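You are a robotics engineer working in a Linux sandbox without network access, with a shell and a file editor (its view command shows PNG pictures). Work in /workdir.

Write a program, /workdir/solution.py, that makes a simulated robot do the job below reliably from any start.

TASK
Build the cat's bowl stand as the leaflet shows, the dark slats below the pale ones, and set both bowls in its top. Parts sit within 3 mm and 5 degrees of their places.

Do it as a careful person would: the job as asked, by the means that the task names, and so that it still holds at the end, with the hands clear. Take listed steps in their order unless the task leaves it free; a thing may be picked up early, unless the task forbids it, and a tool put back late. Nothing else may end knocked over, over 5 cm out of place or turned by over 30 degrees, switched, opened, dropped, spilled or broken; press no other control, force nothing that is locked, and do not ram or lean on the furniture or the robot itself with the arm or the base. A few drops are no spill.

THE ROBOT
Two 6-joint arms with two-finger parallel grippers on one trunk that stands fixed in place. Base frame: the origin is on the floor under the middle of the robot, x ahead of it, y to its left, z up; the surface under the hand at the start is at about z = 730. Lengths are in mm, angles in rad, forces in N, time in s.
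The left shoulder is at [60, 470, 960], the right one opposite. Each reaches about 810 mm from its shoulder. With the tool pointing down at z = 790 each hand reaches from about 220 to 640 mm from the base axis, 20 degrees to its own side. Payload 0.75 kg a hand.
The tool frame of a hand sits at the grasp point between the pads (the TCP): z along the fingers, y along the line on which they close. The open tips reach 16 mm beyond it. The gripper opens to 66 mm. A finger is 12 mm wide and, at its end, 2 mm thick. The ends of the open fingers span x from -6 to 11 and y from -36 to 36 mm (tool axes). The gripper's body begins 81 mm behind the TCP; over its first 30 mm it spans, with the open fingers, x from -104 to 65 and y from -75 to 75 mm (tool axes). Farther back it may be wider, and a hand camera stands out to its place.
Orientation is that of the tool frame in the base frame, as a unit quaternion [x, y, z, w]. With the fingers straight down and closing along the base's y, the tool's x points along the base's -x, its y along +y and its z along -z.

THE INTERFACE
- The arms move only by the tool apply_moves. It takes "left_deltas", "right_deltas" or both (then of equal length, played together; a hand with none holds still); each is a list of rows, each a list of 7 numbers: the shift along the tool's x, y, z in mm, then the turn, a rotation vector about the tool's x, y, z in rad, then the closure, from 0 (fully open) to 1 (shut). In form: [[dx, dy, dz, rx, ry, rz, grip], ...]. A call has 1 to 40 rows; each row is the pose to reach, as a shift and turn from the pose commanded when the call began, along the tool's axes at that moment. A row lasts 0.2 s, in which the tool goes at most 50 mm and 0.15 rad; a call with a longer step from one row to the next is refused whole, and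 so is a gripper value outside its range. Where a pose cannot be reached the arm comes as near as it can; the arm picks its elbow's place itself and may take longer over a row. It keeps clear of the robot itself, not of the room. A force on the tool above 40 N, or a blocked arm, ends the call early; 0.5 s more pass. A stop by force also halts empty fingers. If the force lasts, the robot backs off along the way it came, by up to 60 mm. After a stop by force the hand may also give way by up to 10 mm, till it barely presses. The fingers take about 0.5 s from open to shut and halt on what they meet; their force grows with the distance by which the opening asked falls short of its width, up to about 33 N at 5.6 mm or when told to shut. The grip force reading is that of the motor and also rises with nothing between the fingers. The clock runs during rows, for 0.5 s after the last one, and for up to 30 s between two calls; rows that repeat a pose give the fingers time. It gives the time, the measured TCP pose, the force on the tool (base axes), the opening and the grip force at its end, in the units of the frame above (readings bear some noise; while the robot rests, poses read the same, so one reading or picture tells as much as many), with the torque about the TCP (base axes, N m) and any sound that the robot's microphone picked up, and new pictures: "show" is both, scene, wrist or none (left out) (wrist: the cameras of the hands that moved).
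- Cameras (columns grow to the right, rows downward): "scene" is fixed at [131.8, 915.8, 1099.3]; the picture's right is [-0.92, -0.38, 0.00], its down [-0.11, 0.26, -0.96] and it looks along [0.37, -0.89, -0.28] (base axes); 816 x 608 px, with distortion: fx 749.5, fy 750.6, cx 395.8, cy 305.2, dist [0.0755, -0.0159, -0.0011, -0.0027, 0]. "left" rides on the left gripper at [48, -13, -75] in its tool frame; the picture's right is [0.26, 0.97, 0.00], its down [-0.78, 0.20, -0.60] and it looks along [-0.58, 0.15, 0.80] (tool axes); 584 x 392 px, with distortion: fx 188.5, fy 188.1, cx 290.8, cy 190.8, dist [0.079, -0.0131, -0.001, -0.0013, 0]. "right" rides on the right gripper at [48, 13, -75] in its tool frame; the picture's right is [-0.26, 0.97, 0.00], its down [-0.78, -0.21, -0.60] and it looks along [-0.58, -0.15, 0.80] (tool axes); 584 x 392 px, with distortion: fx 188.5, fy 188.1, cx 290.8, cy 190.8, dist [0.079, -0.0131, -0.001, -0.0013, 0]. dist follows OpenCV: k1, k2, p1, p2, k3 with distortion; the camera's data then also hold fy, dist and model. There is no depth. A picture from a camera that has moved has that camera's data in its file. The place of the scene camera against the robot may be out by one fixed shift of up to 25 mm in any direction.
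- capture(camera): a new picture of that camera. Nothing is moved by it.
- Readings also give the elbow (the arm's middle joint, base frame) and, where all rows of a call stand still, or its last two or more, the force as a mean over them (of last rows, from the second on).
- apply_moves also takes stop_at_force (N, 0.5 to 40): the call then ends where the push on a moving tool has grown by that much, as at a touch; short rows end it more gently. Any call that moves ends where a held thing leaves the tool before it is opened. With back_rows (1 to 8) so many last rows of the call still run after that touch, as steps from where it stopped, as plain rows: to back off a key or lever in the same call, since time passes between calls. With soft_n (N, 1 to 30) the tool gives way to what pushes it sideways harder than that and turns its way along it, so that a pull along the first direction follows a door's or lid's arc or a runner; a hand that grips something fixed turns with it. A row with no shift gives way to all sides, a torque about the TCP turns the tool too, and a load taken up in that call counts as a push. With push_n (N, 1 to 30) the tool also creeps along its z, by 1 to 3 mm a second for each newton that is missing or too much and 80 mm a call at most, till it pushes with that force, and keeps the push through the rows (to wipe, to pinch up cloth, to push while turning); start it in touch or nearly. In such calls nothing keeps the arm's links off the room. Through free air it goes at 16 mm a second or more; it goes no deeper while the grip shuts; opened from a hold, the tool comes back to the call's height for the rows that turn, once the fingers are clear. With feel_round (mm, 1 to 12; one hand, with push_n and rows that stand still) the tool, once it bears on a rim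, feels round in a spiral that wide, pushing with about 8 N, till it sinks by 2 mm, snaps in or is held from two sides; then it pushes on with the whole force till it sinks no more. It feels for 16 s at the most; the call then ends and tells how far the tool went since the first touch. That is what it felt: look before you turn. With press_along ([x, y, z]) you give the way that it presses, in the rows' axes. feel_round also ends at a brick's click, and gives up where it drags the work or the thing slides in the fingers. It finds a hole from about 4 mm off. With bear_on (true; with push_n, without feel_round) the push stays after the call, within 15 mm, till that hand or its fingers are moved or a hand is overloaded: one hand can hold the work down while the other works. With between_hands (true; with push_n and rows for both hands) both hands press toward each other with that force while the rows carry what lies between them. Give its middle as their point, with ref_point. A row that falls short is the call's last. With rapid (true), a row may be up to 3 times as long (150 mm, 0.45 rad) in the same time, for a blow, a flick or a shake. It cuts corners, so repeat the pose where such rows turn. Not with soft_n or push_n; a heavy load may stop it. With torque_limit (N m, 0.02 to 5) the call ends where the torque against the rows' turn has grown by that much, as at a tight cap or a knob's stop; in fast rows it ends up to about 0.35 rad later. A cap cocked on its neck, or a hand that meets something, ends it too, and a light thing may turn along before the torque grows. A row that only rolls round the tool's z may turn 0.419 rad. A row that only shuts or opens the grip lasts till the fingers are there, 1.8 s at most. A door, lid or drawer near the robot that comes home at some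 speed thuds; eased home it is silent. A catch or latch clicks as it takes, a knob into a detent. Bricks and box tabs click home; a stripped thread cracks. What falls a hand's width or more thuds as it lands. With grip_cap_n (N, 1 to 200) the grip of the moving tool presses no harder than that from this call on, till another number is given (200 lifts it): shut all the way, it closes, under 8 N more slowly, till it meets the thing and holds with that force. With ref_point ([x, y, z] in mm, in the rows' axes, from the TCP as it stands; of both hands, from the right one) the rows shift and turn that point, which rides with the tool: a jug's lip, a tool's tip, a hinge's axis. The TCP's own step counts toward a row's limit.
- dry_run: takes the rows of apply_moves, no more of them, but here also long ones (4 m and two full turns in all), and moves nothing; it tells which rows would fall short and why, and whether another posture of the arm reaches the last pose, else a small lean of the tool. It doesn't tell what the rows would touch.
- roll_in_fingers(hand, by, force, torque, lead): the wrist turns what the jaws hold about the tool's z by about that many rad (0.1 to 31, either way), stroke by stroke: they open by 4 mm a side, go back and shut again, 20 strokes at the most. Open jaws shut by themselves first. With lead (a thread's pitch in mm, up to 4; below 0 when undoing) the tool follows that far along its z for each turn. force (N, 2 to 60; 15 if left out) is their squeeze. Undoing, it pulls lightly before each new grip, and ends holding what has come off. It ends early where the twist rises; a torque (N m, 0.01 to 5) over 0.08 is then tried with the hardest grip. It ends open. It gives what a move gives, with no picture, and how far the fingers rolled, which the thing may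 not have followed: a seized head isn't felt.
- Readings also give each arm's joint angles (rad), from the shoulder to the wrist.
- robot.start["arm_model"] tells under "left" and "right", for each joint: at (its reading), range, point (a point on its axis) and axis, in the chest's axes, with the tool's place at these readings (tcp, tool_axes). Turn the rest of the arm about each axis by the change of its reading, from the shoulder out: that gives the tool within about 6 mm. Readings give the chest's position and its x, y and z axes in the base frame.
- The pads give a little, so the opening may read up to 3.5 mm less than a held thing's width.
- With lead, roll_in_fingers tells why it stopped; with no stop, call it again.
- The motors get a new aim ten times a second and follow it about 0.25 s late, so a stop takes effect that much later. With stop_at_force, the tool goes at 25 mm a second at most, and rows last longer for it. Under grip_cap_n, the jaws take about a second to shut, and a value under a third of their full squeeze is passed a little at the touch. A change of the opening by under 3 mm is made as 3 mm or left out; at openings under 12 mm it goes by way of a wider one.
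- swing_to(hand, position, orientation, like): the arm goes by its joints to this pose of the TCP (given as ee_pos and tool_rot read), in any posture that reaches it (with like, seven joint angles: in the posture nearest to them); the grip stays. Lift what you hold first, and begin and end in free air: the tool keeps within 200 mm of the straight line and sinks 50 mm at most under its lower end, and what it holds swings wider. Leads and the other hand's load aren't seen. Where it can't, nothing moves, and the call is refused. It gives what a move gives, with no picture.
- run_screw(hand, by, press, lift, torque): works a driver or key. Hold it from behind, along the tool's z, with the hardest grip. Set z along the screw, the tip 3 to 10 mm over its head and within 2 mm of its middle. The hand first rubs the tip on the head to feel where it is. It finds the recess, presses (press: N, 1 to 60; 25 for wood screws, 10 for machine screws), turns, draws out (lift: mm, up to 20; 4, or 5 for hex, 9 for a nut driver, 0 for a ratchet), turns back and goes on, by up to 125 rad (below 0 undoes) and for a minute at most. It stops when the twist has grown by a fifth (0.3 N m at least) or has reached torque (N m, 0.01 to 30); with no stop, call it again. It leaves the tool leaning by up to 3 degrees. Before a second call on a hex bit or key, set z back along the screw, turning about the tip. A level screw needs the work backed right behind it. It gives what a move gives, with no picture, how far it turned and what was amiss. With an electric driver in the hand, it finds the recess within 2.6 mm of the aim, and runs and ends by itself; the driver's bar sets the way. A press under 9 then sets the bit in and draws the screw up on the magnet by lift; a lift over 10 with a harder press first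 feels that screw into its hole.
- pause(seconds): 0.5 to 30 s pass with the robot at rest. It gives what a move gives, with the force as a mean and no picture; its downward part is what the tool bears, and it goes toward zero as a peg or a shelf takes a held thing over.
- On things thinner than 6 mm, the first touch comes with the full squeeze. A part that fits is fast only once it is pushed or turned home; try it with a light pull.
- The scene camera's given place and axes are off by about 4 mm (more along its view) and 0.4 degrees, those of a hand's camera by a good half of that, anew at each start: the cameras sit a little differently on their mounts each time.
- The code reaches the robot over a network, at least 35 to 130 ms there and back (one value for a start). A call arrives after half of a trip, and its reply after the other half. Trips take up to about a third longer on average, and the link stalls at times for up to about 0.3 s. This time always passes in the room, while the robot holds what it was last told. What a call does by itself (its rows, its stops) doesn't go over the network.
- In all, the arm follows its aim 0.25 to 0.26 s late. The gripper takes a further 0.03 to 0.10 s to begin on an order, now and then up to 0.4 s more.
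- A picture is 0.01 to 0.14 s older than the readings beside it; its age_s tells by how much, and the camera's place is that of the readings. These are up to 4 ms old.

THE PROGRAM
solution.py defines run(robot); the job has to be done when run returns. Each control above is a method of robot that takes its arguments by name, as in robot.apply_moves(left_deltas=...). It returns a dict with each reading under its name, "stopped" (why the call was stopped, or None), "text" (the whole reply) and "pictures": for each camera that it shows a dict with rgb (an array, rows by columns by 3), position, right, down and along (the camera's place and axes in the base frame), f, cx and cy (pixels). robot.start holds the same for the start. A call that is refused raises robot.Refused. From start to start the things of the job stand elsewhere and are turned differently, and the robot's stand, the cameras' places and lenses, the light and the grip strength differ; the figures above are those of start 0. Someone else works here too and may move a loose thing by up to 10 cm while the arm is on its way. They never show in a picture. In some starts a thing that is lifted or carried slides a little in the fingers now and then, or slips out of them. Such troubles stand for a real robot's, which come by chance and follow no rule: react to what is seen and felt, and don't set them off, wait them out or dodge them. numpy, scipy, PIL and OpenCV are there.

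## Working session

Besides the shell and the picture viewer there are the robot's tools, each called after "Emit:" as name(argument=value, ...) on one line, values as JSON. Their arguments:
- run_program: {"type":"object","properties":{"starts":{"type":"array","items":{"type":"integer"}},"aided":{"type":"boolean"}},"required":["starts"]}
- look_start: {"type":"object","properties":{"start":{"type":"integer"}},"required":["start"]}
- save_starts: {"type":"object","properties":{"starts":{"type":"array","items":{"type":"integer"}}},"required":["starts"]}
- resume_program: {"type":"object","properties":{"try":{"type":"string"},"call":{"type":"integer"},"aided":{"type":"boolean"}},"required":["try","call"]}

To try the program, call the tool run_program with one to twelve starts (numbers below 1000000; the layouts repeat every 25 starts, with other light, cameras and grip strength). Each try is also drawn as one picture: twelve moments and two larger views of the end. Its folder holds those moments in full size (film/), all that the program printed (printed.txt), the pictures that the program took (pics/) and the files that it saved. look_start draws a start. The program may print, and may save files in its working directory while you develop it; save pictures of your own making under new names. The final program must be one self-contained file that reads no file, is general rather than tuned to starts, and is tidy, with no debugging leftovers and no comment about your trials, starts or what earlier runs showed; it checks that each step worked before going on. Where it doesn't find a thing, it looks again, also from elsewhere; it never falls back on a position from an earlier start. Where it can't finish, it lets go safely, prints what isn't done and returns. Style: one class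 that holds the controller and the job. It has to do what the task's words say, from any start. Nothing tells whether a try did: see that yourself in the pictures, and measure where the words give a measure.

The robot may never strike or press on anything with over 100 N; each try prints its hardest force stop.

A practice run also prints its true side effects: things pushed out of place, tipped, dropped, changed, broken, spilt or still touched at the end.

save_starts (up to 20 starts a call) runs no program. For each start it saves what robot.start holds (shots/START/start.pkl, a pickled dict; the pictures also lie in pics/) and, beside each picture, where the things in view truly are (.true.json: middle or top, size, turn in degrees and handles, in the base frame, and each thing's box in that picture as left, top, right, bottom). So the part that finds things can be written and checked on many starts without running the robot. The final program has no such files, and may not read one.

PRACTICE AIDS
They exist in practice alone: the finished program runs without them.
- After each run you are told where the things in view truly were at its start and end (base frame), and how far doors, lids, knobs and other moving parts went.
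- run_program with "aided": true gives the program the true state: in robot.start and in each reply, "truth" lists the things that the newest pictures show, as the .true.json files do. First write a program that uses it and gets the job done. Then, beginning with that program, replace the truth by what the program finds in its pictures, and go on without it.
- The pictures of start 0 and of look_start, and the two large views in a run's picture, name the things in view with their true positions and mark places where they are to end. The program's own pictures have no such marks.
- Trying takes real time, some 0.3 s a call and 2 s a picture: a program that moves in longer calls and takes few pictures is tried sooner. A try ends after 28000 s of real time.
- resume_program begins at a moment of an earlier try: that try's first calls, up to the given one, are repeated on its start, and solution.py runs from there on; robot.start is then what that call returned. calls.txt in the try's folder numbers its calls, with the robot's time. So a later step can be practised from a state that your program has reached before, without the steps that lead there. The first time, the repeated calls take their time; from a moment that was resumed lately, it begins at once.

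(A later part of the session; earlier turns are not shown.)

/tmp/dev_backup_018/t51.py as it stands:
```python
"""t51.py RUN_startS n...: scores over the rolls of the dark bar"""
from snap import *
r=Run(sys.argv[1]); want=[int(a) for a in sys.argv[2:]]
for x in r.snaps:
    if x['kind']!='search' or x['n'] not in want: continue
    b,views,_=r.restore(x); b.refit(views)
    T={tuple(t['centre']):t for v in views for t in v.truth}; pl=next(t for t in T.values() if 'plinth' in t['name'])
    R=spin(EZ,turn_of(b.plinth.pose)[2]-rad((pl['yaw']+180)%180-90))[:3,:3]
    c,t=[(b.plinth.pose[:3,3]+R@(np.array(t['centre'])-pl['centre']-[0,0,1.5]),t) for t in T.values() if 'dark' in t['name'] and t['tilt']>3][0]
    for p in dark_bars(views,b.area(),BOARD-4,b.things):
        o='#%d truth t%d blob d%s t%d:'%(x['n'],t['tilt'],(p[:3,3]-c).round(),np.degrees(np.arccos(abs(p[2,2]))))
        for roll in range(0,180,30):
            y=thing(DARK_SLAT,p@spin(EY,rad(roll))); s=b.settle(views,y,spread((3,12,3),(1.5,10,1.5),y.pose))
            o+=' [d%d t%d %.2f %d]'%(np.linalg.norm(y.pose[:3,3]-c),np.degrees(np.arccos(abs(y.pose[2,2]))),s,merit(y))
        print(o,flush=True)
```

```bash
cd /workdir/dev; cat work.py
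```

```text
    # ------------------------------------------------------------ planning

    def room(self, part, margin, slack=SLACK, cost=0.0, stretch=0.0, width=None):
        """What a hand that is about this part has to keep clear of, by the margin."""
        others, width = [body for body in self.things if body is not part], width or part.shape.width
        opening = min(width + slack, WIDEST)
        return Record(tight=relief(others, self.ground, margin), wide=relief(others, self.ground, 6), cost=cost,
                      width=width, opening=opening, hand=hand_points(opening), stretch=stretch)

    def efforts(self, arm, tools, room, drop=0.0, blind=1.0):
        """How awkward these poses are for a hand that may stop drop mm above them; infinite where impossible."""
        cost, lift = np.full(tools.shape[:-2], np.inf), np.zeros(tools.shape[:-2])
        fine = (tools[..., 2, 2] < -0.4) & (np.abs(tools[..., 2, 1]) < 0.75)
        fine[fine] = self.reachable(arm, shifted(tools[fine], (drop + 28) * EZ), room.stretch)
        lift[fine] = np.maximum(-headroom(room.tight, tools[fine], room.hand), 0)
        tools = shifted(tools, lift[..., None] * EZ)
        fine[fine] = (lift[fine] <= drop + room.stretch) & self.reachable(arm, tools[fine], room.stretch)
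        tools = tools[fine]
        q, span = self.motor_angles(arm, tools)
        slant = 2 * (1 + tools[:, 2, 2]) + 2 * blind * np.maximum(tools[:, 2, 0], 0)
        crowding = lift[fine] / 12 + np.clip(-headroom(room.wide, tools, room.hand) / 6, 0, 1)
        strain = np.maximum(span / 15 - 38.3, 0) + 4 * np.maximum(np.abs(q[:, 4] - 1.15) - 0.55, 0) + \
            np.maximum(np.abs(q[:, 5]) - 2.4, 0) + \
            np.clip((230 - tools[:, 0, 3] + arm.tool * tools[:, 0, 2]) / 30, 0, 1.5)
        unlike = np.sum(((tools[:, None] - arm.shunned) / (0.3, 0.3, 0.3, 50)) ** 2, (2, 3))
        cost[fine] = slant + crowding + strain + 3 * np.exp(-unlike).sum(1)
        return cost

    def vacant(self, part, places):
        """Those of the places where no other loose part is in this one's way."""
        others = [body for body in self.things if not body.seat and not among(body, (part, self.plinth, self.rack))]
        heights = relief(others, 0, 3)
        return [place for place in places
                if among(place.base, self.things) and headroom(heights, where(place), part.shape.points) > 0]

    def plan(self, part, seat):
        """The first move of the best way from where a part is, at rest or held, to a seat; None if there is none."""
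        shape, arms = part.shape, list(self.arms.values())
        holder = next((arm for arm in arms if arm.held is part), None)
        room = self.room(part, 2)
        tighter = self.room(part, 1, stretch=STRETCH) if holder else self.room(part, 0, 4, STOPOVER, STRETCH)
        if not self.vacant(part, [seat]):
            return None
        goals, stops = [(seat, 0.0)], self.vacant(part, stops_on(self.rack, shape))

        def moves(arm, grasps, space):
            """For each grasp, the cost of the cheapest goal to carry the part to, and which that is."""
            costs = np.array([self.efforts(arm, where(goal) @ grasps, space, goal.drop, 1.0 if goal is seat else 0.3)
                              + rest for goal, rest in goals])
            return costs.min(0), costs.argmin(0)

        def first_move(place, onward, spaces):
            options = []
            for arm, (cost, choice) in zip(arms, onward):
                rows = np.flatnonzero(np.isfinite(cost))
                for space in spaces if len(rows) else ():
                    tools = (place @ shape.twins)[:, None] @ shape.grasps[rows]
                    total = self.efforts(arm, tools, space, blind=0.3) + (cost + shape.grasp_cost)[rows] + space.cost
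                    twin, k = np.unravel_index(total.argmin(), total.shape)
                    options.append(Record(cost=total[twin, k], arm=arm, twin=shape.twins[twin], room=space,
                                          grasp=shape.grasps[rows[k]], goal=goals[choice[rows[k]]][0], slid=None))
            return min(options, key=lambda option: option.cost, default=Record(cost=np.inf))

        for stopovers in range(3):
            onward = [moves(arm, shape.grasps, room) for arm in arms]
            if holder:
                cost, choice = moves(holder, inverse(holder.in_hand @ shape.twins), tighter)
                k = cost.argmin()
                best = Record(cost=cost[k], arm=holder, twin=shape.twins[k], goal=goals[choice[k]][0])
            else:
                best = first_move(part.pose, onward, (room, tighter))
            if best.cost < STOPOVER * (stopovers + 1) + 1 or holder and best.goal is seat and np.isfinite(best.cost):
                break
            goals = [(seat, 0.0)] + [(stop, STOPOVER + first_move(where(stop), onward, (room,)).cost) for stop in stops]
        if not np.isfinite(best.cost) and shape.edge_grasps is not None:
            best = self.plan_passing(holder, onward[holder is arms[0]][0]) if holder else self.plan_fallen(part)
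        best.part, best.seat = part, seat
        return best if np.isfinite(best.cost) else None

    def easiest(self, place, grasps, costs, room):
        """The easiest of these grasps, each with its own cost, on a part in this place."""
        arms = list(self.arms.values())
        costs = np.array([self.efforts(arm, place @ grasps, room) for arm in arms]) + costs
        side, k = np.unravel_index(costs.argmin(), costs.shape)
        return Record(cost=costs[side, k], arm=arms[side], twin=np.eye(4), grasp=grasps[k], room=room, slid=None)

    def plan_fallen(self, part):
        """The best way to take a fallen slab by its edges, or else to slide it to where that can be done."""
        shape, lying = part.shape, part.pose
        if abs(lying[2, 0]) < 0.4:
            return Record(cost=np.inf)
        grasps = (shape.twins[:, None] @ shape.edge_grasps).reshape(-1, 4, 4)
        costs = 8 * np.abs(grasps[:, 1, 2]) + (grasps[:, 1, 3] / 80) ** 2 + 6 * np.abs(grasps[:, 0, 1])
        room, tighter = (self.room(part, margin, slack, stretch=STRETCH, width=2 * shape.bounds[1, 2])
                         for margin, slack in ((2, 10), (0, 7)))
        for space in (room, tighter):
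            move = self.easiest(lying, grasps, costs, space)
            if np.isfinite(move.cost):
                return move
        flat = lying @ spin(EY, np.arctan(lying[2, 2] / -lying[2, 0]))
        flat = shifted(flat, (carry(lying, shape.points)[:, 2].min() - carry(flat, shape.points)[:, 2].min()) * EZ)
        for along, across in sorted(product((0, -45, 45, -90, 90), (0, -12, 12, -24, 24, -45, 45)), key=np.linalg.norm):
            slid = shifted(flat, (along * flat[:3, 1] + across * flat[:3, 2]) * (1, 1, 0))
            free = headroom(tighter.tight, slid, shape.points) > -4
            if free and np.isfinite(self.easiest(slid, grasps, costs, room).cost):
                taps = inverse(lying) @ shifted(TAPS, lying[:3, 3] + shape.width / 2 / abs(lying[2, 0]) * EZ)
                move = self.easiest(lying, taps, 6 * (1 + TAPS[:, 2, 2]), self.room(part, 1, 0, width=1))
                move.slid = slid
                return move
        return Record(cost=np.inf)

    def plan_passing(self, giver, onward):
        """The best way for the other hand to take a slab over by its faces, given what each grasp costs after that."""
        taker, shape, room = self.other(giver), giver.held.shape, self.room(giver.held, 2)
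        meeting = pose(MEETING) @ spin(EX, giver.side * np.pi / 4) @ spin(EZ, np.pi / 2)
        offers = meeting @ inverse(giver.in_hand @ shape.twins)
        costs = self.efforts(giver, offers, room) + np.where(giver.side * offers[:, 1, 2] < 0, 0, np.inf)
        twin = costs.argmin()
        hand = [thing(piece, offers[twin]) for piece in (PALM, finger_shape(giver.opening + SLACK))]
        costs = costs[twin] + self.efforts(taker, meeting @ shape.grasps, room) + shape.grasp_cost + onward
        for k in np.argsort(costs)[:np.isfinite(costs).sum()]:
            if not any(inside(carry(meeting @ shape.grasps[k], room.hand), body, 9).any() for body in hand):
                return Record(cost=costs[k], arm=taker, twin=shape.twins[twin], grasp=shape.grasps[k], room=room,
                              meeting=meeting)
        return Record(cost=np.inf)

    def choose(self, step):
        """The next move for a step: on with the part in work, else with one that lies, else the easiest."""
        held = [arm.held for arm in self.arms.values() if arm.held]
        for seat in step:
            loose = [body for body in self.things if body.shape is seat.shape and not body.seat]
            groups = [held] if held else [[body for body in loose if body is self.last],
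                                          [body for body in loose if abs(body.pose[2, 2]) < 0.9], loose]
            for parts in () if seat.part else groups:
                moves = [move for move in (self.plan(part, seat) for part in parts if among(part, loose)) if move]
                if moves:
                    return min(moves, key=lambda move: move.cost)
        for part in [] if held else loose:
            self.forget(part)
        raise Trouble(f'no {step[0].shape.name} is found within reach')

    # ------------------------------------------------------------ handling

    @staticmethod
    def way_out(tool):
        """The way up that runs between the fingers."""
        return unit(EZ - tool[2, 1] * tool[:3, 1])

    def approach(self, move):
        """Go over a part and look at it closely; returns whether the plan still holds."""
        arm, part = move.arm, move.part
        self.park(self.other(arm))
        planned = part.pose = part.pose @ move.twin
        hover = shifted(planned @ move.grasp, 50 * self.way_out(planned @ move.grasp))
        self.travel(arm, shifted(hover, max(5 - headroom(self.heights(arm, 4), hover, hand_points(WIDEST)), 0) * EZ))
        views = self.pictures([arm])
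        if not self.look(views, part, 4):
            self.find_again(part)
            return False
        turned = part.shape is LEG and self.turn_grooves(views, part, 5 + 10 * self.replans)
        change = gap(part.pose, planned)
        holds = not turned and max(np.linalg.norm(change[:3]), 15 * np.linalg.norm(change[3:])) < 4 + self.replans
        self.replans = 0 if holds else self.replans + 1
        return holds

    def pick(self, move):
        """Take a part up."""
        arm, part = move.arm, move.part
        if not self.close_on(move, self.way_out(part.pose @ move.grasp)):
            self.let_go(arm, move.room.opening)
            self.find_again(part)
            raise Trouble(f'the fingers missed the {part.shape.name}')
        arm.origin = part.pose
        self.withdraw(arm, 40 * EZ)
        self.watch(self.pictures([arm], scene=False))

    def slide(self, move):
        """Press lightly on a fallen slab with the shut fingers, and draw it to a freer place."""
        arm, part, before = move.arm, move.part, move.part.pose
        tool = arm.bias @ before @ move.grasp
        self.set_grip(arm, 0)
        self.lower(arm, shifted(tool, 15 * EZ))
        tool = shifted(tool, -4 * EZ)
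        self.lower(arm, tool, free=False)
        self.follow(arm, self.line(arm, shifted(tool, gap(move.slid, before)[:3]), 5, tool)[1:], free=False)
        self.withdraw(arm, 55 * EZ)
        self.set_grip(arm, WIDEST)
        part.pose = move.slid
        self.find_again(part)
        if np.linalg.norm(gap(part.pose, before)[:3]) < 4:
            raise Trouble(f'the {part.shape.name} does not slide')

    def pass_on(self, move):
        """Hand a slab over in the air."""
        giver, taker = self.other(move.arm), move.arm
        giver.in_hand = giver.in_hand @ move.twin
        offer, take = move.meeting @ inverse(giver.in_hand), move.meeting @ move.grasp
        self.park(taker)
        for arm, tool in ((giver, offer), (taker, take)):
            self.travel(arm, shifted(tool, 90 * self.way_out(tool)))
        self.lower(giver, offer, self.way_out(offer))
        way = self.way_out(take)
        self.lower(taker, shifted(take, 55 * way), way)
        self.watch(self.pictures([giver, taker]))
        if not self.close_on(move, way):
            self.let_go(taker, move.room.opening)
            raise Trouble(f'the {move.part.shape.name} could not be passed on')
        taker.origin = where(stops_on(self.rack, move.part.shape)[2])
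        self.let_go(giver, WIDEST)
        self.watch(self.pictures([taker]))

    def close_on(self, move, way):
        """Go in to the grasp and shut the fingers; returns whether they hold the part there.

        The top hangs level only by the very middle of its bridge, where that is narrowest.
        """
        arm, part, room = move.arm, move.part, move.room
        tool = arm.bias @ part.pose @ move.grasp
        self.set_grip(arm, room.opening)
        self.lower(arm, shifted(tool, 26 * way), way)
        for attempt, along in enumerate((0, -2, 2, 0)):
            if attempt:
                self.set_grip(arm, room.opening)
            self.lower(arm, shifted(tool, along * np.cross(tool[:3, 1], way)), way, free=False)
            if gap(self.true_tool(arm), tool)[:3] @ way > 5.5:
                return False
            self.set_grip(arm, 0)
            if part.shape is not TOP or arm.opening < room.width + 0.85:
                break
        if abs(arm.opening + 1 - room.width) < 4.5:
            arm.held, arm.grasp, arm.in_hand = part, move.grasp, inverse(self.seen_tool(arm)) @ part.pose
            arm.in_hand[1, 3] = inverse(move.grasp)[1, 3]
        return arm.held is part

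    def let_go(self, arm, opening):
        self.relax(arm)
        arm.held = None
        self.set_grip(arm, max(opening, arm.opening + 6))
        self.withdraw(arm, 55 * self.way_out(self.true_tool(arm)))
        self.set_grip(arm, WIDEST)

    def set_down(self, arm):
        """Give up a grasp: set the part gently where it came from or on the rack, whichever is handier."""
        part, room = arm.held, self.room(arm.held, 1)
        grasp = arm.grasp if part.shape is TOP else inverse(arm.in_hand)
        stops = [where(stop) for stop in self.vacant(part, stops_on(self.rack, part.shape)) if not stop.entry]
        tools = np.array([arm.origin, *stops])[:, None] @ part.shape.twins @ grasp
        costs = self.efforts(arm, tools, room, blind=0.3)
        costs[0] = np.minimum(costs[0] + 3, 100)
        costs += np.linalg.norm(gap(tools, self.true_tool(arm)) * np.repeat([0.01, 3], 3), axis=-1)
        tool = tools[np.unravel_index(costs.argmin(), costs.shape)]
        if np.linalg.norm(gap(tool, self.true_tool(arm))[:2]) > 20:
            self.park(self.other(arm))
            self.travel(arm, shifted(tool, 45 * EZ))
        for height in [*np.arange(min(gap(self.true_tool(arm), tool)[2] - 8, 40), 3, -8), -1]:
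            self.lower(arm, shifted(tool, height * EZ), free=False)
            if gap(self.true_tool(arm), tool)[2] > height + 4.5:
                break
        self.let_go(arm, room.opening)
        part.pose = tool @ inverse(grasp)
        self.find_again(part)

    def find_again(self, part):
        """Look for a part near where it was thought to be, and forget it if it is not there."""
        views = self.examine(part)
        if not self.look(views, part, 12):
            self.forget(part)
            raise Trouble(f'the {part.shape.name} is not where it was')
        if part.shape is LEG:
            self.turn_grooves(views, part, 2)

    def carry_to(self, arm, goal, height, free=True):
        """Lower the held part to a height over its goal; returns whether it got there."""
        arm.aim = arm.bias @ shifted(where(goal), height * EZ) @ inverse(arm.in_hand)
        if not self.reachable(arm, arm.aim, STRETCH + 2):
            raise Trouble(f'the {goal.name} is out of reach with this grasp')
        self.lower(arm, arm.aim, free=free)
        return misfit(arm.held, goal)[:, 2].max() < height + 6

    def sweep_across(self, arm, goal):
        """Keep a part that has caught on a rim lightly pressed, and move it across its holes.

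        A hand that is held up is also thrust away from its shoulder, so it is drawn back as well.
        """
        part, last = arm.held, arm.aim
        step = leverage(gap(last, part.pose)[:3]) @ (gap(where(goal), part.pose) * (2, 2, 0, 0, 0, 2))
        step[:3] += 0.2 * gap(self.true_tool(arm), last)[2] * unit((arm.shoulder - last[:3, 3]) * (1, 1, 0)) - 2 * EZ
        arm.aim = nudge(last, step)
        self.follow(arm, self.line(arm, arm.aim, 2, last)[1:], free=False)

    def thread(self, eyes, goal):
        """Bring the held part into the mouth of its holes or grooves; returns whether it went in."""
        arm = eyes[0]
        self.watch(self.pictures(eyes, scene=False))
        self.carry_to(arm, goal, goal.entry - 8, free=False)
        for sweeps in range(4):
            self.watch(self.pictures(eyes))
            if entered(arm.held, goal) or sweeps == 3 or np.abs(misfit(arm.held, goal).mean(0)[:2]).max() > 5:
                return entered(arm.held, goal)
            self.sweep_across(arm, goal)

    def insert(self, eyes, goal, room):
        """Lower the held part to its goal as far as the fingers have room, trying anew where it catches."""
        arm = eyes[0]
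        for _ in range(3):
            self.watch(self.pictures(eyes))
            if self.carry_to(arm, goal, goal.entry + 7) and (not goal.entry or self.thread(eyes, goal)):
                lift = -headroom(room.tight, where(goal) @ inverse(arm.in_hand), room.hand)
                lift = np.clip(lift, -2, max(goal.entry - 8, 3))
                for height in [*np.arange(goal.entry - 28, lift + 4, -20), lift]:
                    if not self.carry_to(arm, goal, height, free=False):
                        break
                if not goal.entry or entered(arm.held, goal):
                    return
            self.withdraw(arm, (goal.entry + 22 - misfit(arm.held, goal)[:, 2].min()) * EZ)
        raise Trouble(f'the {goal.name} does not go in')

    def put(self, move):
        """Set the held part down at the move's goal, and check where it is then."""
        arm, part, goal = move.arm, move.part, move.goal
        arm.in_hand, other, eyes = arm.in_hand @ move.twin, self.other(arm), [arm]
        self.park(other)
        self.travel(arm, shifted(where(goal), (goal.entry + 24) * EZ) @ inverse(arm.in_hand))
        if goal.entry and not among(part.shape, (LEG, BOWL)):
            ends = carry(part.pose, np.outer([-0.9, 0, 0.9], part.shape.bounds[1] * EY))
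            long = part.shape is not PANEL
            target = ends[np.argmax(other.side * ends[:, 1]) if long else 1]
            eyes += [other] * self.point_camera(other, part, target, 190 if long else 260)
        room = self.room(part, 1)
        self.insert(eyes, goal, room)
        self.let_go(arm, room.opening)
        part.pose = where(goal)
        views = self.pictures(eyes)
        if not self.look(views, part, 5) or not self.sits(part, goal) or \
                part.shape is LEG and self.turn_grooves(views, part, -5):
            self.find_again(part)
        self.tick_off()
        if goal is move.seat and not goal.part:
            raise Trouble(f'the {goal.name} does not sit right')
        if part.shape is BOWL and part.seat:
            self.centre(arm, part)

    def off_centre(self, arm, bowl):
        """The level way from a seated bowl to the middle of its hole, as this hand sees it."""
        bowl.pose = where(bowl.seat)
        self.conclude(self.adjust(self.pictures([arm]), [(bowl, spread((2, 2, 0.15), 0.15))]), bowl)
        return gap(where(bowl.seat), bowl.pose)[:3] * (1, 1, 0)

    def centre(self, arm, bowl):
        """Nudge a seated bowl till it is seen in the middle of its hole."""
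        lookout = self.true_tool(arm)
        for _ in range(3):
            off = self.off_centre(arm, bowl)
            if np.linalg.norm(off) < NUDGE:
                return
            self.push_bowl(bowl, off)
            self.park(self.other(arm))
            self.travel(arm, lookout)

    def push_bowl(self, bowl, shift):
        """Shift a seated bowl a little, from inside, with the shut fingers."""
        way, room, arms = unit(shift), self.room(bowl, 1), list(self.arms.values())
        tools = touches(bowl.pose[:3, 3] + shift, way)
        costs = np.array([self.efforts(arm, tools, room, 15, 0.3) + self.parked(arm) for arm in arms])
        side, k = np.unravel_index((costs - 2 * tools[:, :3, 2] @ way).argmin(), costs.shape)
        if not np.isfinite(costs[side, k]):
            raise Trouble('the bowl cannot be reached in its hole')
        arm = arms[side]
        self.park(self.other(arm))
        self.travel(arm, shifted(tools[k], 45 * EZ - 12 * way))
        self.off_centre(arm, bowl)
        tool = arm.bias @ touches(bowl.pose[:3, 3] + shift, way)[k]
        self.set_grip(arm, 0)
        self.lower(arm, shifted(tool, -12 * way))
        self.lower(arm, tool, -way, free=False)
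        self.withdraw(arm, 40 * EZ - 20 * way)
        self.set_grip(arm, WIDEST)

    def tick_off(self):
        """Count the seats as filled in which a part is seen to sit."""
        for seat in self.seats:
            for part in self.things:
                if part.shape is seat.shape and not part.seat and not seat.part and self.sits(part, seat):
                    seat.part, part.seat = part, seat

    @staticmethod
    def sits(part, place):
        align(part, where(place))
        return (np.abs(misfit(part, place)) < (5, 5, 2.8)).all()

    # ------------------------------------------------------------ the job

    def empty_hands(self):
        for arm in self.arms.values():
            if arm.held:
                self.set_grip(arm, 0)
                if arm.opening > 3:
                    self.set_down(arm)
                else:
                    self.dropped_at = arm.held.pose[:2, 3]
                    self.forget(arm.held)
                    self.let_go(arm, 30)

    def work(self):
        """Fill the seats in the leaflet's order, till all are done or troubles get too many."""
        troubles, troubled = 0, True
        for _ in range(150):
            step, aim = next((step for step in self.steps if not all(seat.part for seat in step)), None), None
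            if step is None:
                return
            try:
                if troubled:
                    troubled = False
                    self.empty_hands()
                    self.stale = bool(self.missing())
                if self.stale and not any(arm.held for arm in self.arms.values()):
                    self.take_stock()
                    continue
                move = self.choose(step)
                self.last = move.part
                if move.arm.held:
                    aim = where(move.goal) @ inverse(move.arm.in_hand @ move.twin)
                    self.put(move)
                    troubles *= move.goal is not move.seat
                elif self.other(move.arm).held:
                    aim = move.meeting @ move.grasp
                    self.pass_on(move)
                else:
                    aim = move.part.pose @ move.twin @ move.grasp
                    if self.approach(move):
                        (self.pick if move.slid is None else self.slide)(move)
            except (Trouble, self.robot.Refused) as trouble:
                print('Trying anew, as', trouble)
                troubles, troubled = troubles + 1, True
                if troubles > 8:
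                    raise
                if aim is not None:
                    move.arm.shunned = np.vstack([move.arm.shunned, [aim]])

    def build(self):
        for stages in ((self.survey, self.work), (self.empty_hands,), (self.park_both,)):
            try:
                for stage in stages:
                    stage()
            except (Trouble, self.robot.Refused) as trouble:
                print('Stopped because', trouble)
        undone = [seat.name for seat in self.seats if not seat.part]
        print('Not done: ' + ', '.join(undone) if undone else 'The stand is built and both bowls are in it.')
```

```bash
cd /workdir/dev; cat see.py; cat t51.py t52.py t46.py
```

```text
    # ------------------------------------------------------------ seeing

    def picture(self, name):
        picture = self.robot.capture(camera=name)['pictures'][name]
        arm = self.arms.get(name)
        if arm is None:
            view = make_view(picture, self.scene_pose)
        else:
            view = make_view(picture, self.true_tool(arm), self.true_mount(arm))
            view.q = arm.q
            mask_fingers(view, arm.opening)
            arm.lens = arm.lens or view
        view.arm, view.rgb = arm, view.rgb * self.balance[name]
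        view.robot = [link for other in self.arms.values() if other is not arm for link in self.links(other)]
        return view

    def viewpoints(self, arm, target, distance, headings, leans):
        """Tool poses from which the hand's camera sees the target clear of the fingers."""
        tools = tool_at((0, 0, 0), np.reshape(headings, (-1, 1)), np.reshape(leans, (1, -1))).reshape(-1, 4, 4)
        spot = arm.mount[:3, 3] + distance * unit([-0.2, 0.05 * arm.side, 1])
        return shifted(tools, target - tools[:, :3, :3] @ spot)

    def find_plinth(self, view):
        """The places where a fixed view may show the plinth, best first."""
        found, bench = [], ((280, 780), (-300, 420))
        for heights in PLINTH_HEIGHT + np.array([[-15], [0], [15]]):
            for place in sweep([view], PLINTH, heights, bench, attitudes(range(-90, 90, 3)), 2, 4, 3):
                body = thing(PLINTH, place)
                known = belief([body], spread(8, (0.3, 0.3, 2)))
                seek([view], body, known.doubt)
                fit([view], [body], [known])
                face = np.vstack([circle(radius, at, 12) for at in BOWL_HOLES for radius in (20, 40, 62)])
                grey = sample(view.rgb, pixels(view, carry(body.pose, np.insert(face, 2, 10, 1)))).mean(1)
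                found.append((agreement(body) - np.mean(grey < 0.7 * np.percentile(grey, 80)), body.pose))
        return [pose([*place[:2, 3], PLINTH_HEIGHT - 10]) @ spin(EZ, turn_of(place)[2])
                for _, place in sorted(found, key=lambda item: -item[0])]

    def set_ground(self, floor):
        """The bare relief: the board, the robot's own trunk, and the leaflets that lean behind the plinth."""
        x, y = np.ogrid[:RELIEF_SIZE[0], :RELIEF_SIZE[1]]
        behind, aside = (row[0] * (x + RELIEF_CORNER[0]) + row[1] * (y + RELIEF_CORNER[1]) + row[3]
                         for row in inverse(self.site)[:2])
        behind -= np.select([np.abs(aside) < 215, np.abs(aside) < 440], [106, 270], 180)
        self.ground = np.maximum(BOARD + 1.4 * behind, floor).astype(np.float32)
        self.ground[:120 - RELIEF_CORNER[0]] = 1300

    def scan(self, arm):
        """Pictures of this arm's side of the board, one by one; each round takes them from other places."""
        self.park(self.other(arm))
        twist, shift = 35 * np.sin(2.1 * self.rounds), 45 * np.sin(self.rounds * np.array([1.3, 2.7]))
        for x, y, heading, distance in SCAN:
            target = carry(self.site, np.array([[x + shift[0], arm.side * (y + shift[1]), 0]]))[0]
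            tools = self.viewpoints(arm, target, distance, rad(arm.side * (heading + twist)), rad(np.arange(10, 50, 5)))
            tools = tools[self.reachable(arm, tools)]
            tools = tools[headroom(self.heights(arm, 12), tools, self.bulk(arm)) > 15]
            if len(tools):
                with suppress(Trouble):
                    self.travel(arm, tools[0])
                    yield self.picture(arm.name)
        self.park(arm)

    @staticmethod
    def gauge_camera(arm, views):
        """Find the camera's place on the hand from the fingertips, which alone are dark in all its views."""
        view, tips = Record(**vars(views[0])), thing(fingertip_shape(arm.opening), pose())
        view.rgb, view.free = np.max([other.rgb for other in views], 0), np.ones_like(view.free)
        view.pose, view.robot = pose(), []
        fit([view], [tips], [belief([tips], spread(2.5, 0.01))], reaches=(8, 5, 3, 2))
        if agreement(tips) > 0.5:
            arm.mount = inverse(tips.pose) @ view.mount

    def locate(self, view):
        """Find from the plinth where a hand's view was taken, and learn from it; returns whether that worked."""
        known = self.expect([view])
        aim(view, [self.plinth], known.doubt)
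        fit([view], [self.plinth], [known], reaches=(4, 2))
        tried, agreed = self.plinth.support[0]
        if agreed > 0.45 * tried + 12:
            self.learn(known)
            return True
        view.pose = known.poses[0]
        return False

    def even_colours(self, name, views):
        """Take a camera's colour cast out, by the plinth's pale wood."""
        gain = PALE_WOOD / np.maximum(face_colour(views, self.plinth), 100)
        self.balance[name] = (gain / gain[1]).astype(np.float32)
        for view in views:
            view.rgb = view.rgb * self.balance[name]

    def calibrate(self, site):
        """Scan round the plinth that may be at this site, learning the arms' errors; returns the views if it is."""
        self.site = self.plinth.pose = site
        self.things, views = [self.plinth], []
        self.set_ground(BOARD + 110)
        for arm in self.arms.values():
            arm.errors, arm.doubt = np.zeros(len(ARM_ERRORS)), np.diag(ARM_ERRORS ** 2)
            own = list(self.scan(arm))
            self.gauge_camera(arm, own)
            if sum(self.locate(view) for view in own) < 3:
                return None
            self.even_colours(arm.name, own)
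            views += own
        return views

    def pictures(self, arms, scene=True):
        return [self.picture(name) for name in [arm.name for arm in arms] + ['scene'] * scene]

    def adjust(self, views, doubts, ties=()):
        """Fit the views, and some bodies that are given with their doubts, to all else that is known.

        Returns what came out for the hands.
        """
        subjects = [body for body, _ in doubts]
        held = [arm.held for arm in self.arms.values()]
        rest = [body for body in self.things if not among(body, subjects + held)]
        hands = [[view for view in views if view.arm is arm] for arm in self.arms.values()]
        hands = [self.expect(own) for own in hands if own]
        beliefs = [belief([view], spread(0.4, 0.03)) for view in views if not view.arm]
        beliefs += [belief([body], doubt) for body, doubt in doubts]
        if among(self.plinth, rest):
            frame = [self.plinth] + [body for body in rest if body.seat]
            for body in frame[1:]:
                body.pose = where(body.seat)
            slope = np.vstack([leverage(body.pose[:3, 3] - self.plinth.pose[:3, 3]) for body in frame])
            play = block_diag(spread(0.01, 0.001),
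                              *[spread(1.2 if body.shape is BOWL else 0.3, 0.4) for body in frame[1:]])
            beliefs.append(belief(frame, slope @ spread((0.3, 0.3, 0.1), (0.03, 0.03, 0.08)) @ slope.T + play))
        others = [belief([body], doubt_of(body, 0.3 if body is self.rack else 1.5))
                  for body in rest if body is not self.plinth and not body.seat]
        fit(views, subjects + rest, hands + beliefs + others, ties=ties, reaches=(5, 3, 2))
        for known in others:
            known.items[0].pose = known.poses[0]
        return hands

    def conclude(self, hands, part):
        """Learn from a fit about a part, and forget the other things that it showed to be gone."""
        gone = [body for body in self.things
                if body is not part and body.support[:, 0].sum() > 80 and agreement(body) < 0.3]
        for body in gone:
            self.forget(body)
        if among(self.plinth, gone):
            raise Trouble('the plinth has been moved')
        for known in hands:
            self.learn(known)

    def second_guess(self, views, part, doubt, elsewhere=()):
        """Search more widely for a part, and move it if it fits clearly better there; returns whether it did."""
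        others = [body for body in self.things if body is not part]
        best, place = merit(part) + 3 + 0.04 * part.support[:, 0].sum(), None
        for k, start in enumerate([part.pose, *elsewhere]):
            guess = thing(part.shape, start)
            seek(views, guess, doubt, others)
            fit(views, [guess], [belief([guess], doubt)], others, reaches=(3, 2))
            step = gap(guess.pose, start)
            score = merit(guess) - 0.5 * step @ np.linalg.solve(doubt, step) - 3 * (k > 0)
            if score > best and agreement(guess) > 0.5:
                best, place = score, guess.pose
        if place is not None:
            part.pose = place
        return place is not None

    def look(self, views, part, distance):
        """Measure where a resting part is, which may have moved by some distance; returns whether it is seen."""
        hands = self.adjust(views, [(part, doubt_of(part, 1.2))])
        lengthwise = spread((0, 0.2 * part.shape.bounds[1, 1], 0), 0, part.pose)
        if self.second_guess(views, part, doubt_of(part, distance) + lengthwise):
            hands = self.adjust(views, [(part, doubt_of(part, 1.2))])
        self.conclude(hands, part)
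        return agreement(part) > 0.55

    def watch(self, views):
        """Measure where the part in the first view's hand is, in the fingers and against all else."""
        arm, part = views[0].arm, views[0].arm.held
        if arm.opening < 3:
            raise Trouble(f'the {part.shape.name} has slipped out')
        flat = not among(part.shape, (TOP, BOWL))
        play = spread((1, 0.5, 1), (0.8, 1.2, 0.6)) if flat else spread(1, 2)
        slide = spread((4, 0.5, 4), (0.8, 5, 0.8)) if flat else spread((3, 2, 3), (8, 5, 4))
        for last in (False, True):
            in_hand = squared(arm.in_hand) if flat else arm.in_hand
            lever = leverage(in_hand[:3, 3] - PINCH)
            part.pose = self.true_tool(arm) @ in_hand
            hands = self.adjust(views, [(part, spread(50, 50))], [(views[0], part, in_hand, lever @ play @ lever.T)])
            tool = views[0].pose
            lever = np.kron(np.eye(2), tool[:3, :3]) @ lever
            slid = not last and self.second_guess(views, part, lever @ slide @ lever.T, slips(tool, in_hand))
            arm.in_hand = inverse(tool) @ part.pose
            if not slid:
                break
        self.conclude(hands, part)
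        if agreement(part) < 0.3 or part.shape is TOP and abs(arm.in_hand[:3, 2] @ arm.grasp[2, :3]) < np.cos(rad(10)):
            raise Trouble(f'the {part.shape.name} is not held well')

    def examine(self, part):
        """Look at a resting part with each hand in turn; returns the views."""
        views = []
        for arm in self.arms.values():
            self.park(self.other(arm))
            end = carry(part.pose, np.outer([-0.6, 0.6], part.shape.bounds[1] * EY))
            for distance in (170, 260):
                if self.point_camera(arm, part, end[np.argmax(arm.side * end[:, 1])], distance):
                    views.append(self.picture(arm.name))
        return views + [self.picture('scene')]

    def point_camera(self, arm, body, target, distance):
        """Go where the hand's camera sees much of the body round the target; returns whether there is such a place."""
        tools = self.viewpoints(arm, target, distance, rad(np.arange(0, 360, 20)), rad([0, 15, 30, 45]))
        tools = tools[self.reachable(arm, tools)]
        tools = tools[headroom(self.heights(arm, 30), tools, self.bulk(arm)) > 20]
        view, scores = Record(**vars(arm.lens)), []
        view.robot = self.links(self.other(arm))
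        for view.pose in tools:
            points = carry(body.pose, edge_points(view, body, self.things).points)
            scores.append(np.sum(np.exp(-np.linalg.norm(points - target, axis=1) / 80)))
        if scores:
            self.travel(arm, tools[np.argmax(scores)])
        return bool(scores)
"""t51.py RUN_startS [n...]: scores over the rolls of the dark bar"""
from snap import *
r=Run(sys.argv[1]); want=[int(a) for a in sys.argv[2:]]
for x in r.snaps:
    if x['kind']!='search' or want and x['n'] not in want: continue
    b,views,_=r.restore(x)
    if not any(s is DARK_SLAT for s,_ in b.missing()): continue
    T={tuple(t['centre']):t for v in views for t in v.truth}; pl=next(t for t in T.values() if 'plinth' in t['name'])
    R=spin(EZ,turn_of(b.plinth.pose)[2]-rad((pl['yaw']+180)%180-90))[:3,:3]
    tr=[(b.plinth.pose[:3,3]+R@(np.array(t['centre'])-pl['centre']-[0,0,1.5]),t) for t in T.values() if 'dark' in t['name'] and t['tilt']>3]
    if not tr: continue
    c,t=tr[0]; b.refit(views); S=[silhouettes(v) for v in views]; o='#%d truth t%d'%(x['n'],t['tilt'])
    for p in dark_bars(views,b.area(),BOARD-4,b.things):
        o+=' blob %s:'%(p[:3,3]-c).round()
        O=[]
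        for roll,dz in product(range(0,180,30),(0,-15)):
            y=thing(DARK_SLAT,shifted(p,dz*EZ)@spin(EY,rad(roll))); b.settle(S,y,spread((5,12,5),(2,10,2),y.pose)); s=b.settle(S,y,spread((2,4,2),(1,8,1),y.pose))
            z=thing(DARK_SLAT,y.pose); e=b.settle(views,z,spread((1,2,1),(.5,4,.5),y.pose))
            O.append((s+e,' [d%d t%d %.2f > d%d t%d %.2f]'%(np.linalg.norm(y.pose[:3,3]-c),np.degrees(np.arccos(abs(y.pose[2,2]))),s,np.linalg.norm(z.pose[:3,3]-c),np.degrees(np.arccos(abs(z.pose[2,2]))),e)))
        o+=''.join(t for _,t in sorted(O)[::-1][:3])
    print(o,flush=True)
"""t52.py RUN_startS n: search_all on a snapshot, then choose"""
from snap import *
r=Run(sys.argv[1])
for n in map(int,sys.argv[2:]):
    b,views,_=r.restore(r.at(n)); b.rounds=1; b.refit(views); t=time.time(); b.search_all(views); b.tick_off(); print('%.0fs'%(time.time()-t))
    step=next(s for s in b.steps if not all(x.part for x in s))
    for part in [p for p in b.things if not p.seat and p.shape is step[0].shape]:
        t=time.time(); seat=next(s for s in step if not s.part); m=b.plan(part,seat); o='%s %s t%d:'%(part.shape.name,part.pose[:3,3].round(),np.degrees(np.arccos(abs(part.pose[2,2]))))
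        if m: o+=' %s %s %s cost %.1f open %d %s'%(m.arm.name,carry(m.grasp,PINCH[None])[0].round(),tl(part.pose@m.twin@m.grasp),m.cost,m.room.opening,'goal '+m.goal.name if hasattr(m,'goal') else 'edges' if m.slid is None else 'SLIDE '+g6(gap(m.slid,part.pose)))
        print(o,'%.1fs'%(time.time()-t),flush=True)
"""t46.py RUN_startS shape [n...]: fallen search on 'search' snapshots, against truth"""
from snap import *
r=Run(sys.argv[1]); shape=next(s for n,s in SH.items() if sys.argv[2] in n); want=[int(a) for a in sys.argv[3:]]
def truth_of(b,views):
    T={tuple(t['centre']):t for v in views for t in v.truth}; pl=next(t for t in T.values() if 'plinth' in t['name'])
    R=spin(EZ,turn_of(b.plinth.pose)[2]-rad((pl['yaw']+180)%180-90))[:3,:3]
    return [(b.plinth.pose[:3,3]+R@(np.array(t['centre'])-pl['centre']-[0,0,1.5]),t) for t in T.values() if shape.name.split()[0] in t['name'] and t['tilt']>3]
for x in r.snaps:
    if x['kind']!='search' or want and x['n'] not in want: continue
    b,views,_=r.restore(x)
    if not any(s is shape for s,_ in b.missing()): continue
    tr=truth_of(b,views)
    if not tr: continue
    c=tr[0][0]; b.refit(views); t=time.time()
    C=list(b.slab_candidates(views,shape,8,[(a-130,a+130) for a in c[:2]+(35,-25)]))
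    print('#%d'%x['n'],len(views),'%.0fs'%(time.time()-t),' '.join('%s%.2f/%d(d%d t%d)'%('*'*int(np.linalg.norm(o.pose[:3,3]-c)<12),sc,o.support[:,0].sum(),np.linalg.norm(o.pose[:3,3]-c),np.degrees(np.arccos(abs(o.pose[2,2])))) for sc,o in C),flush=True)
```

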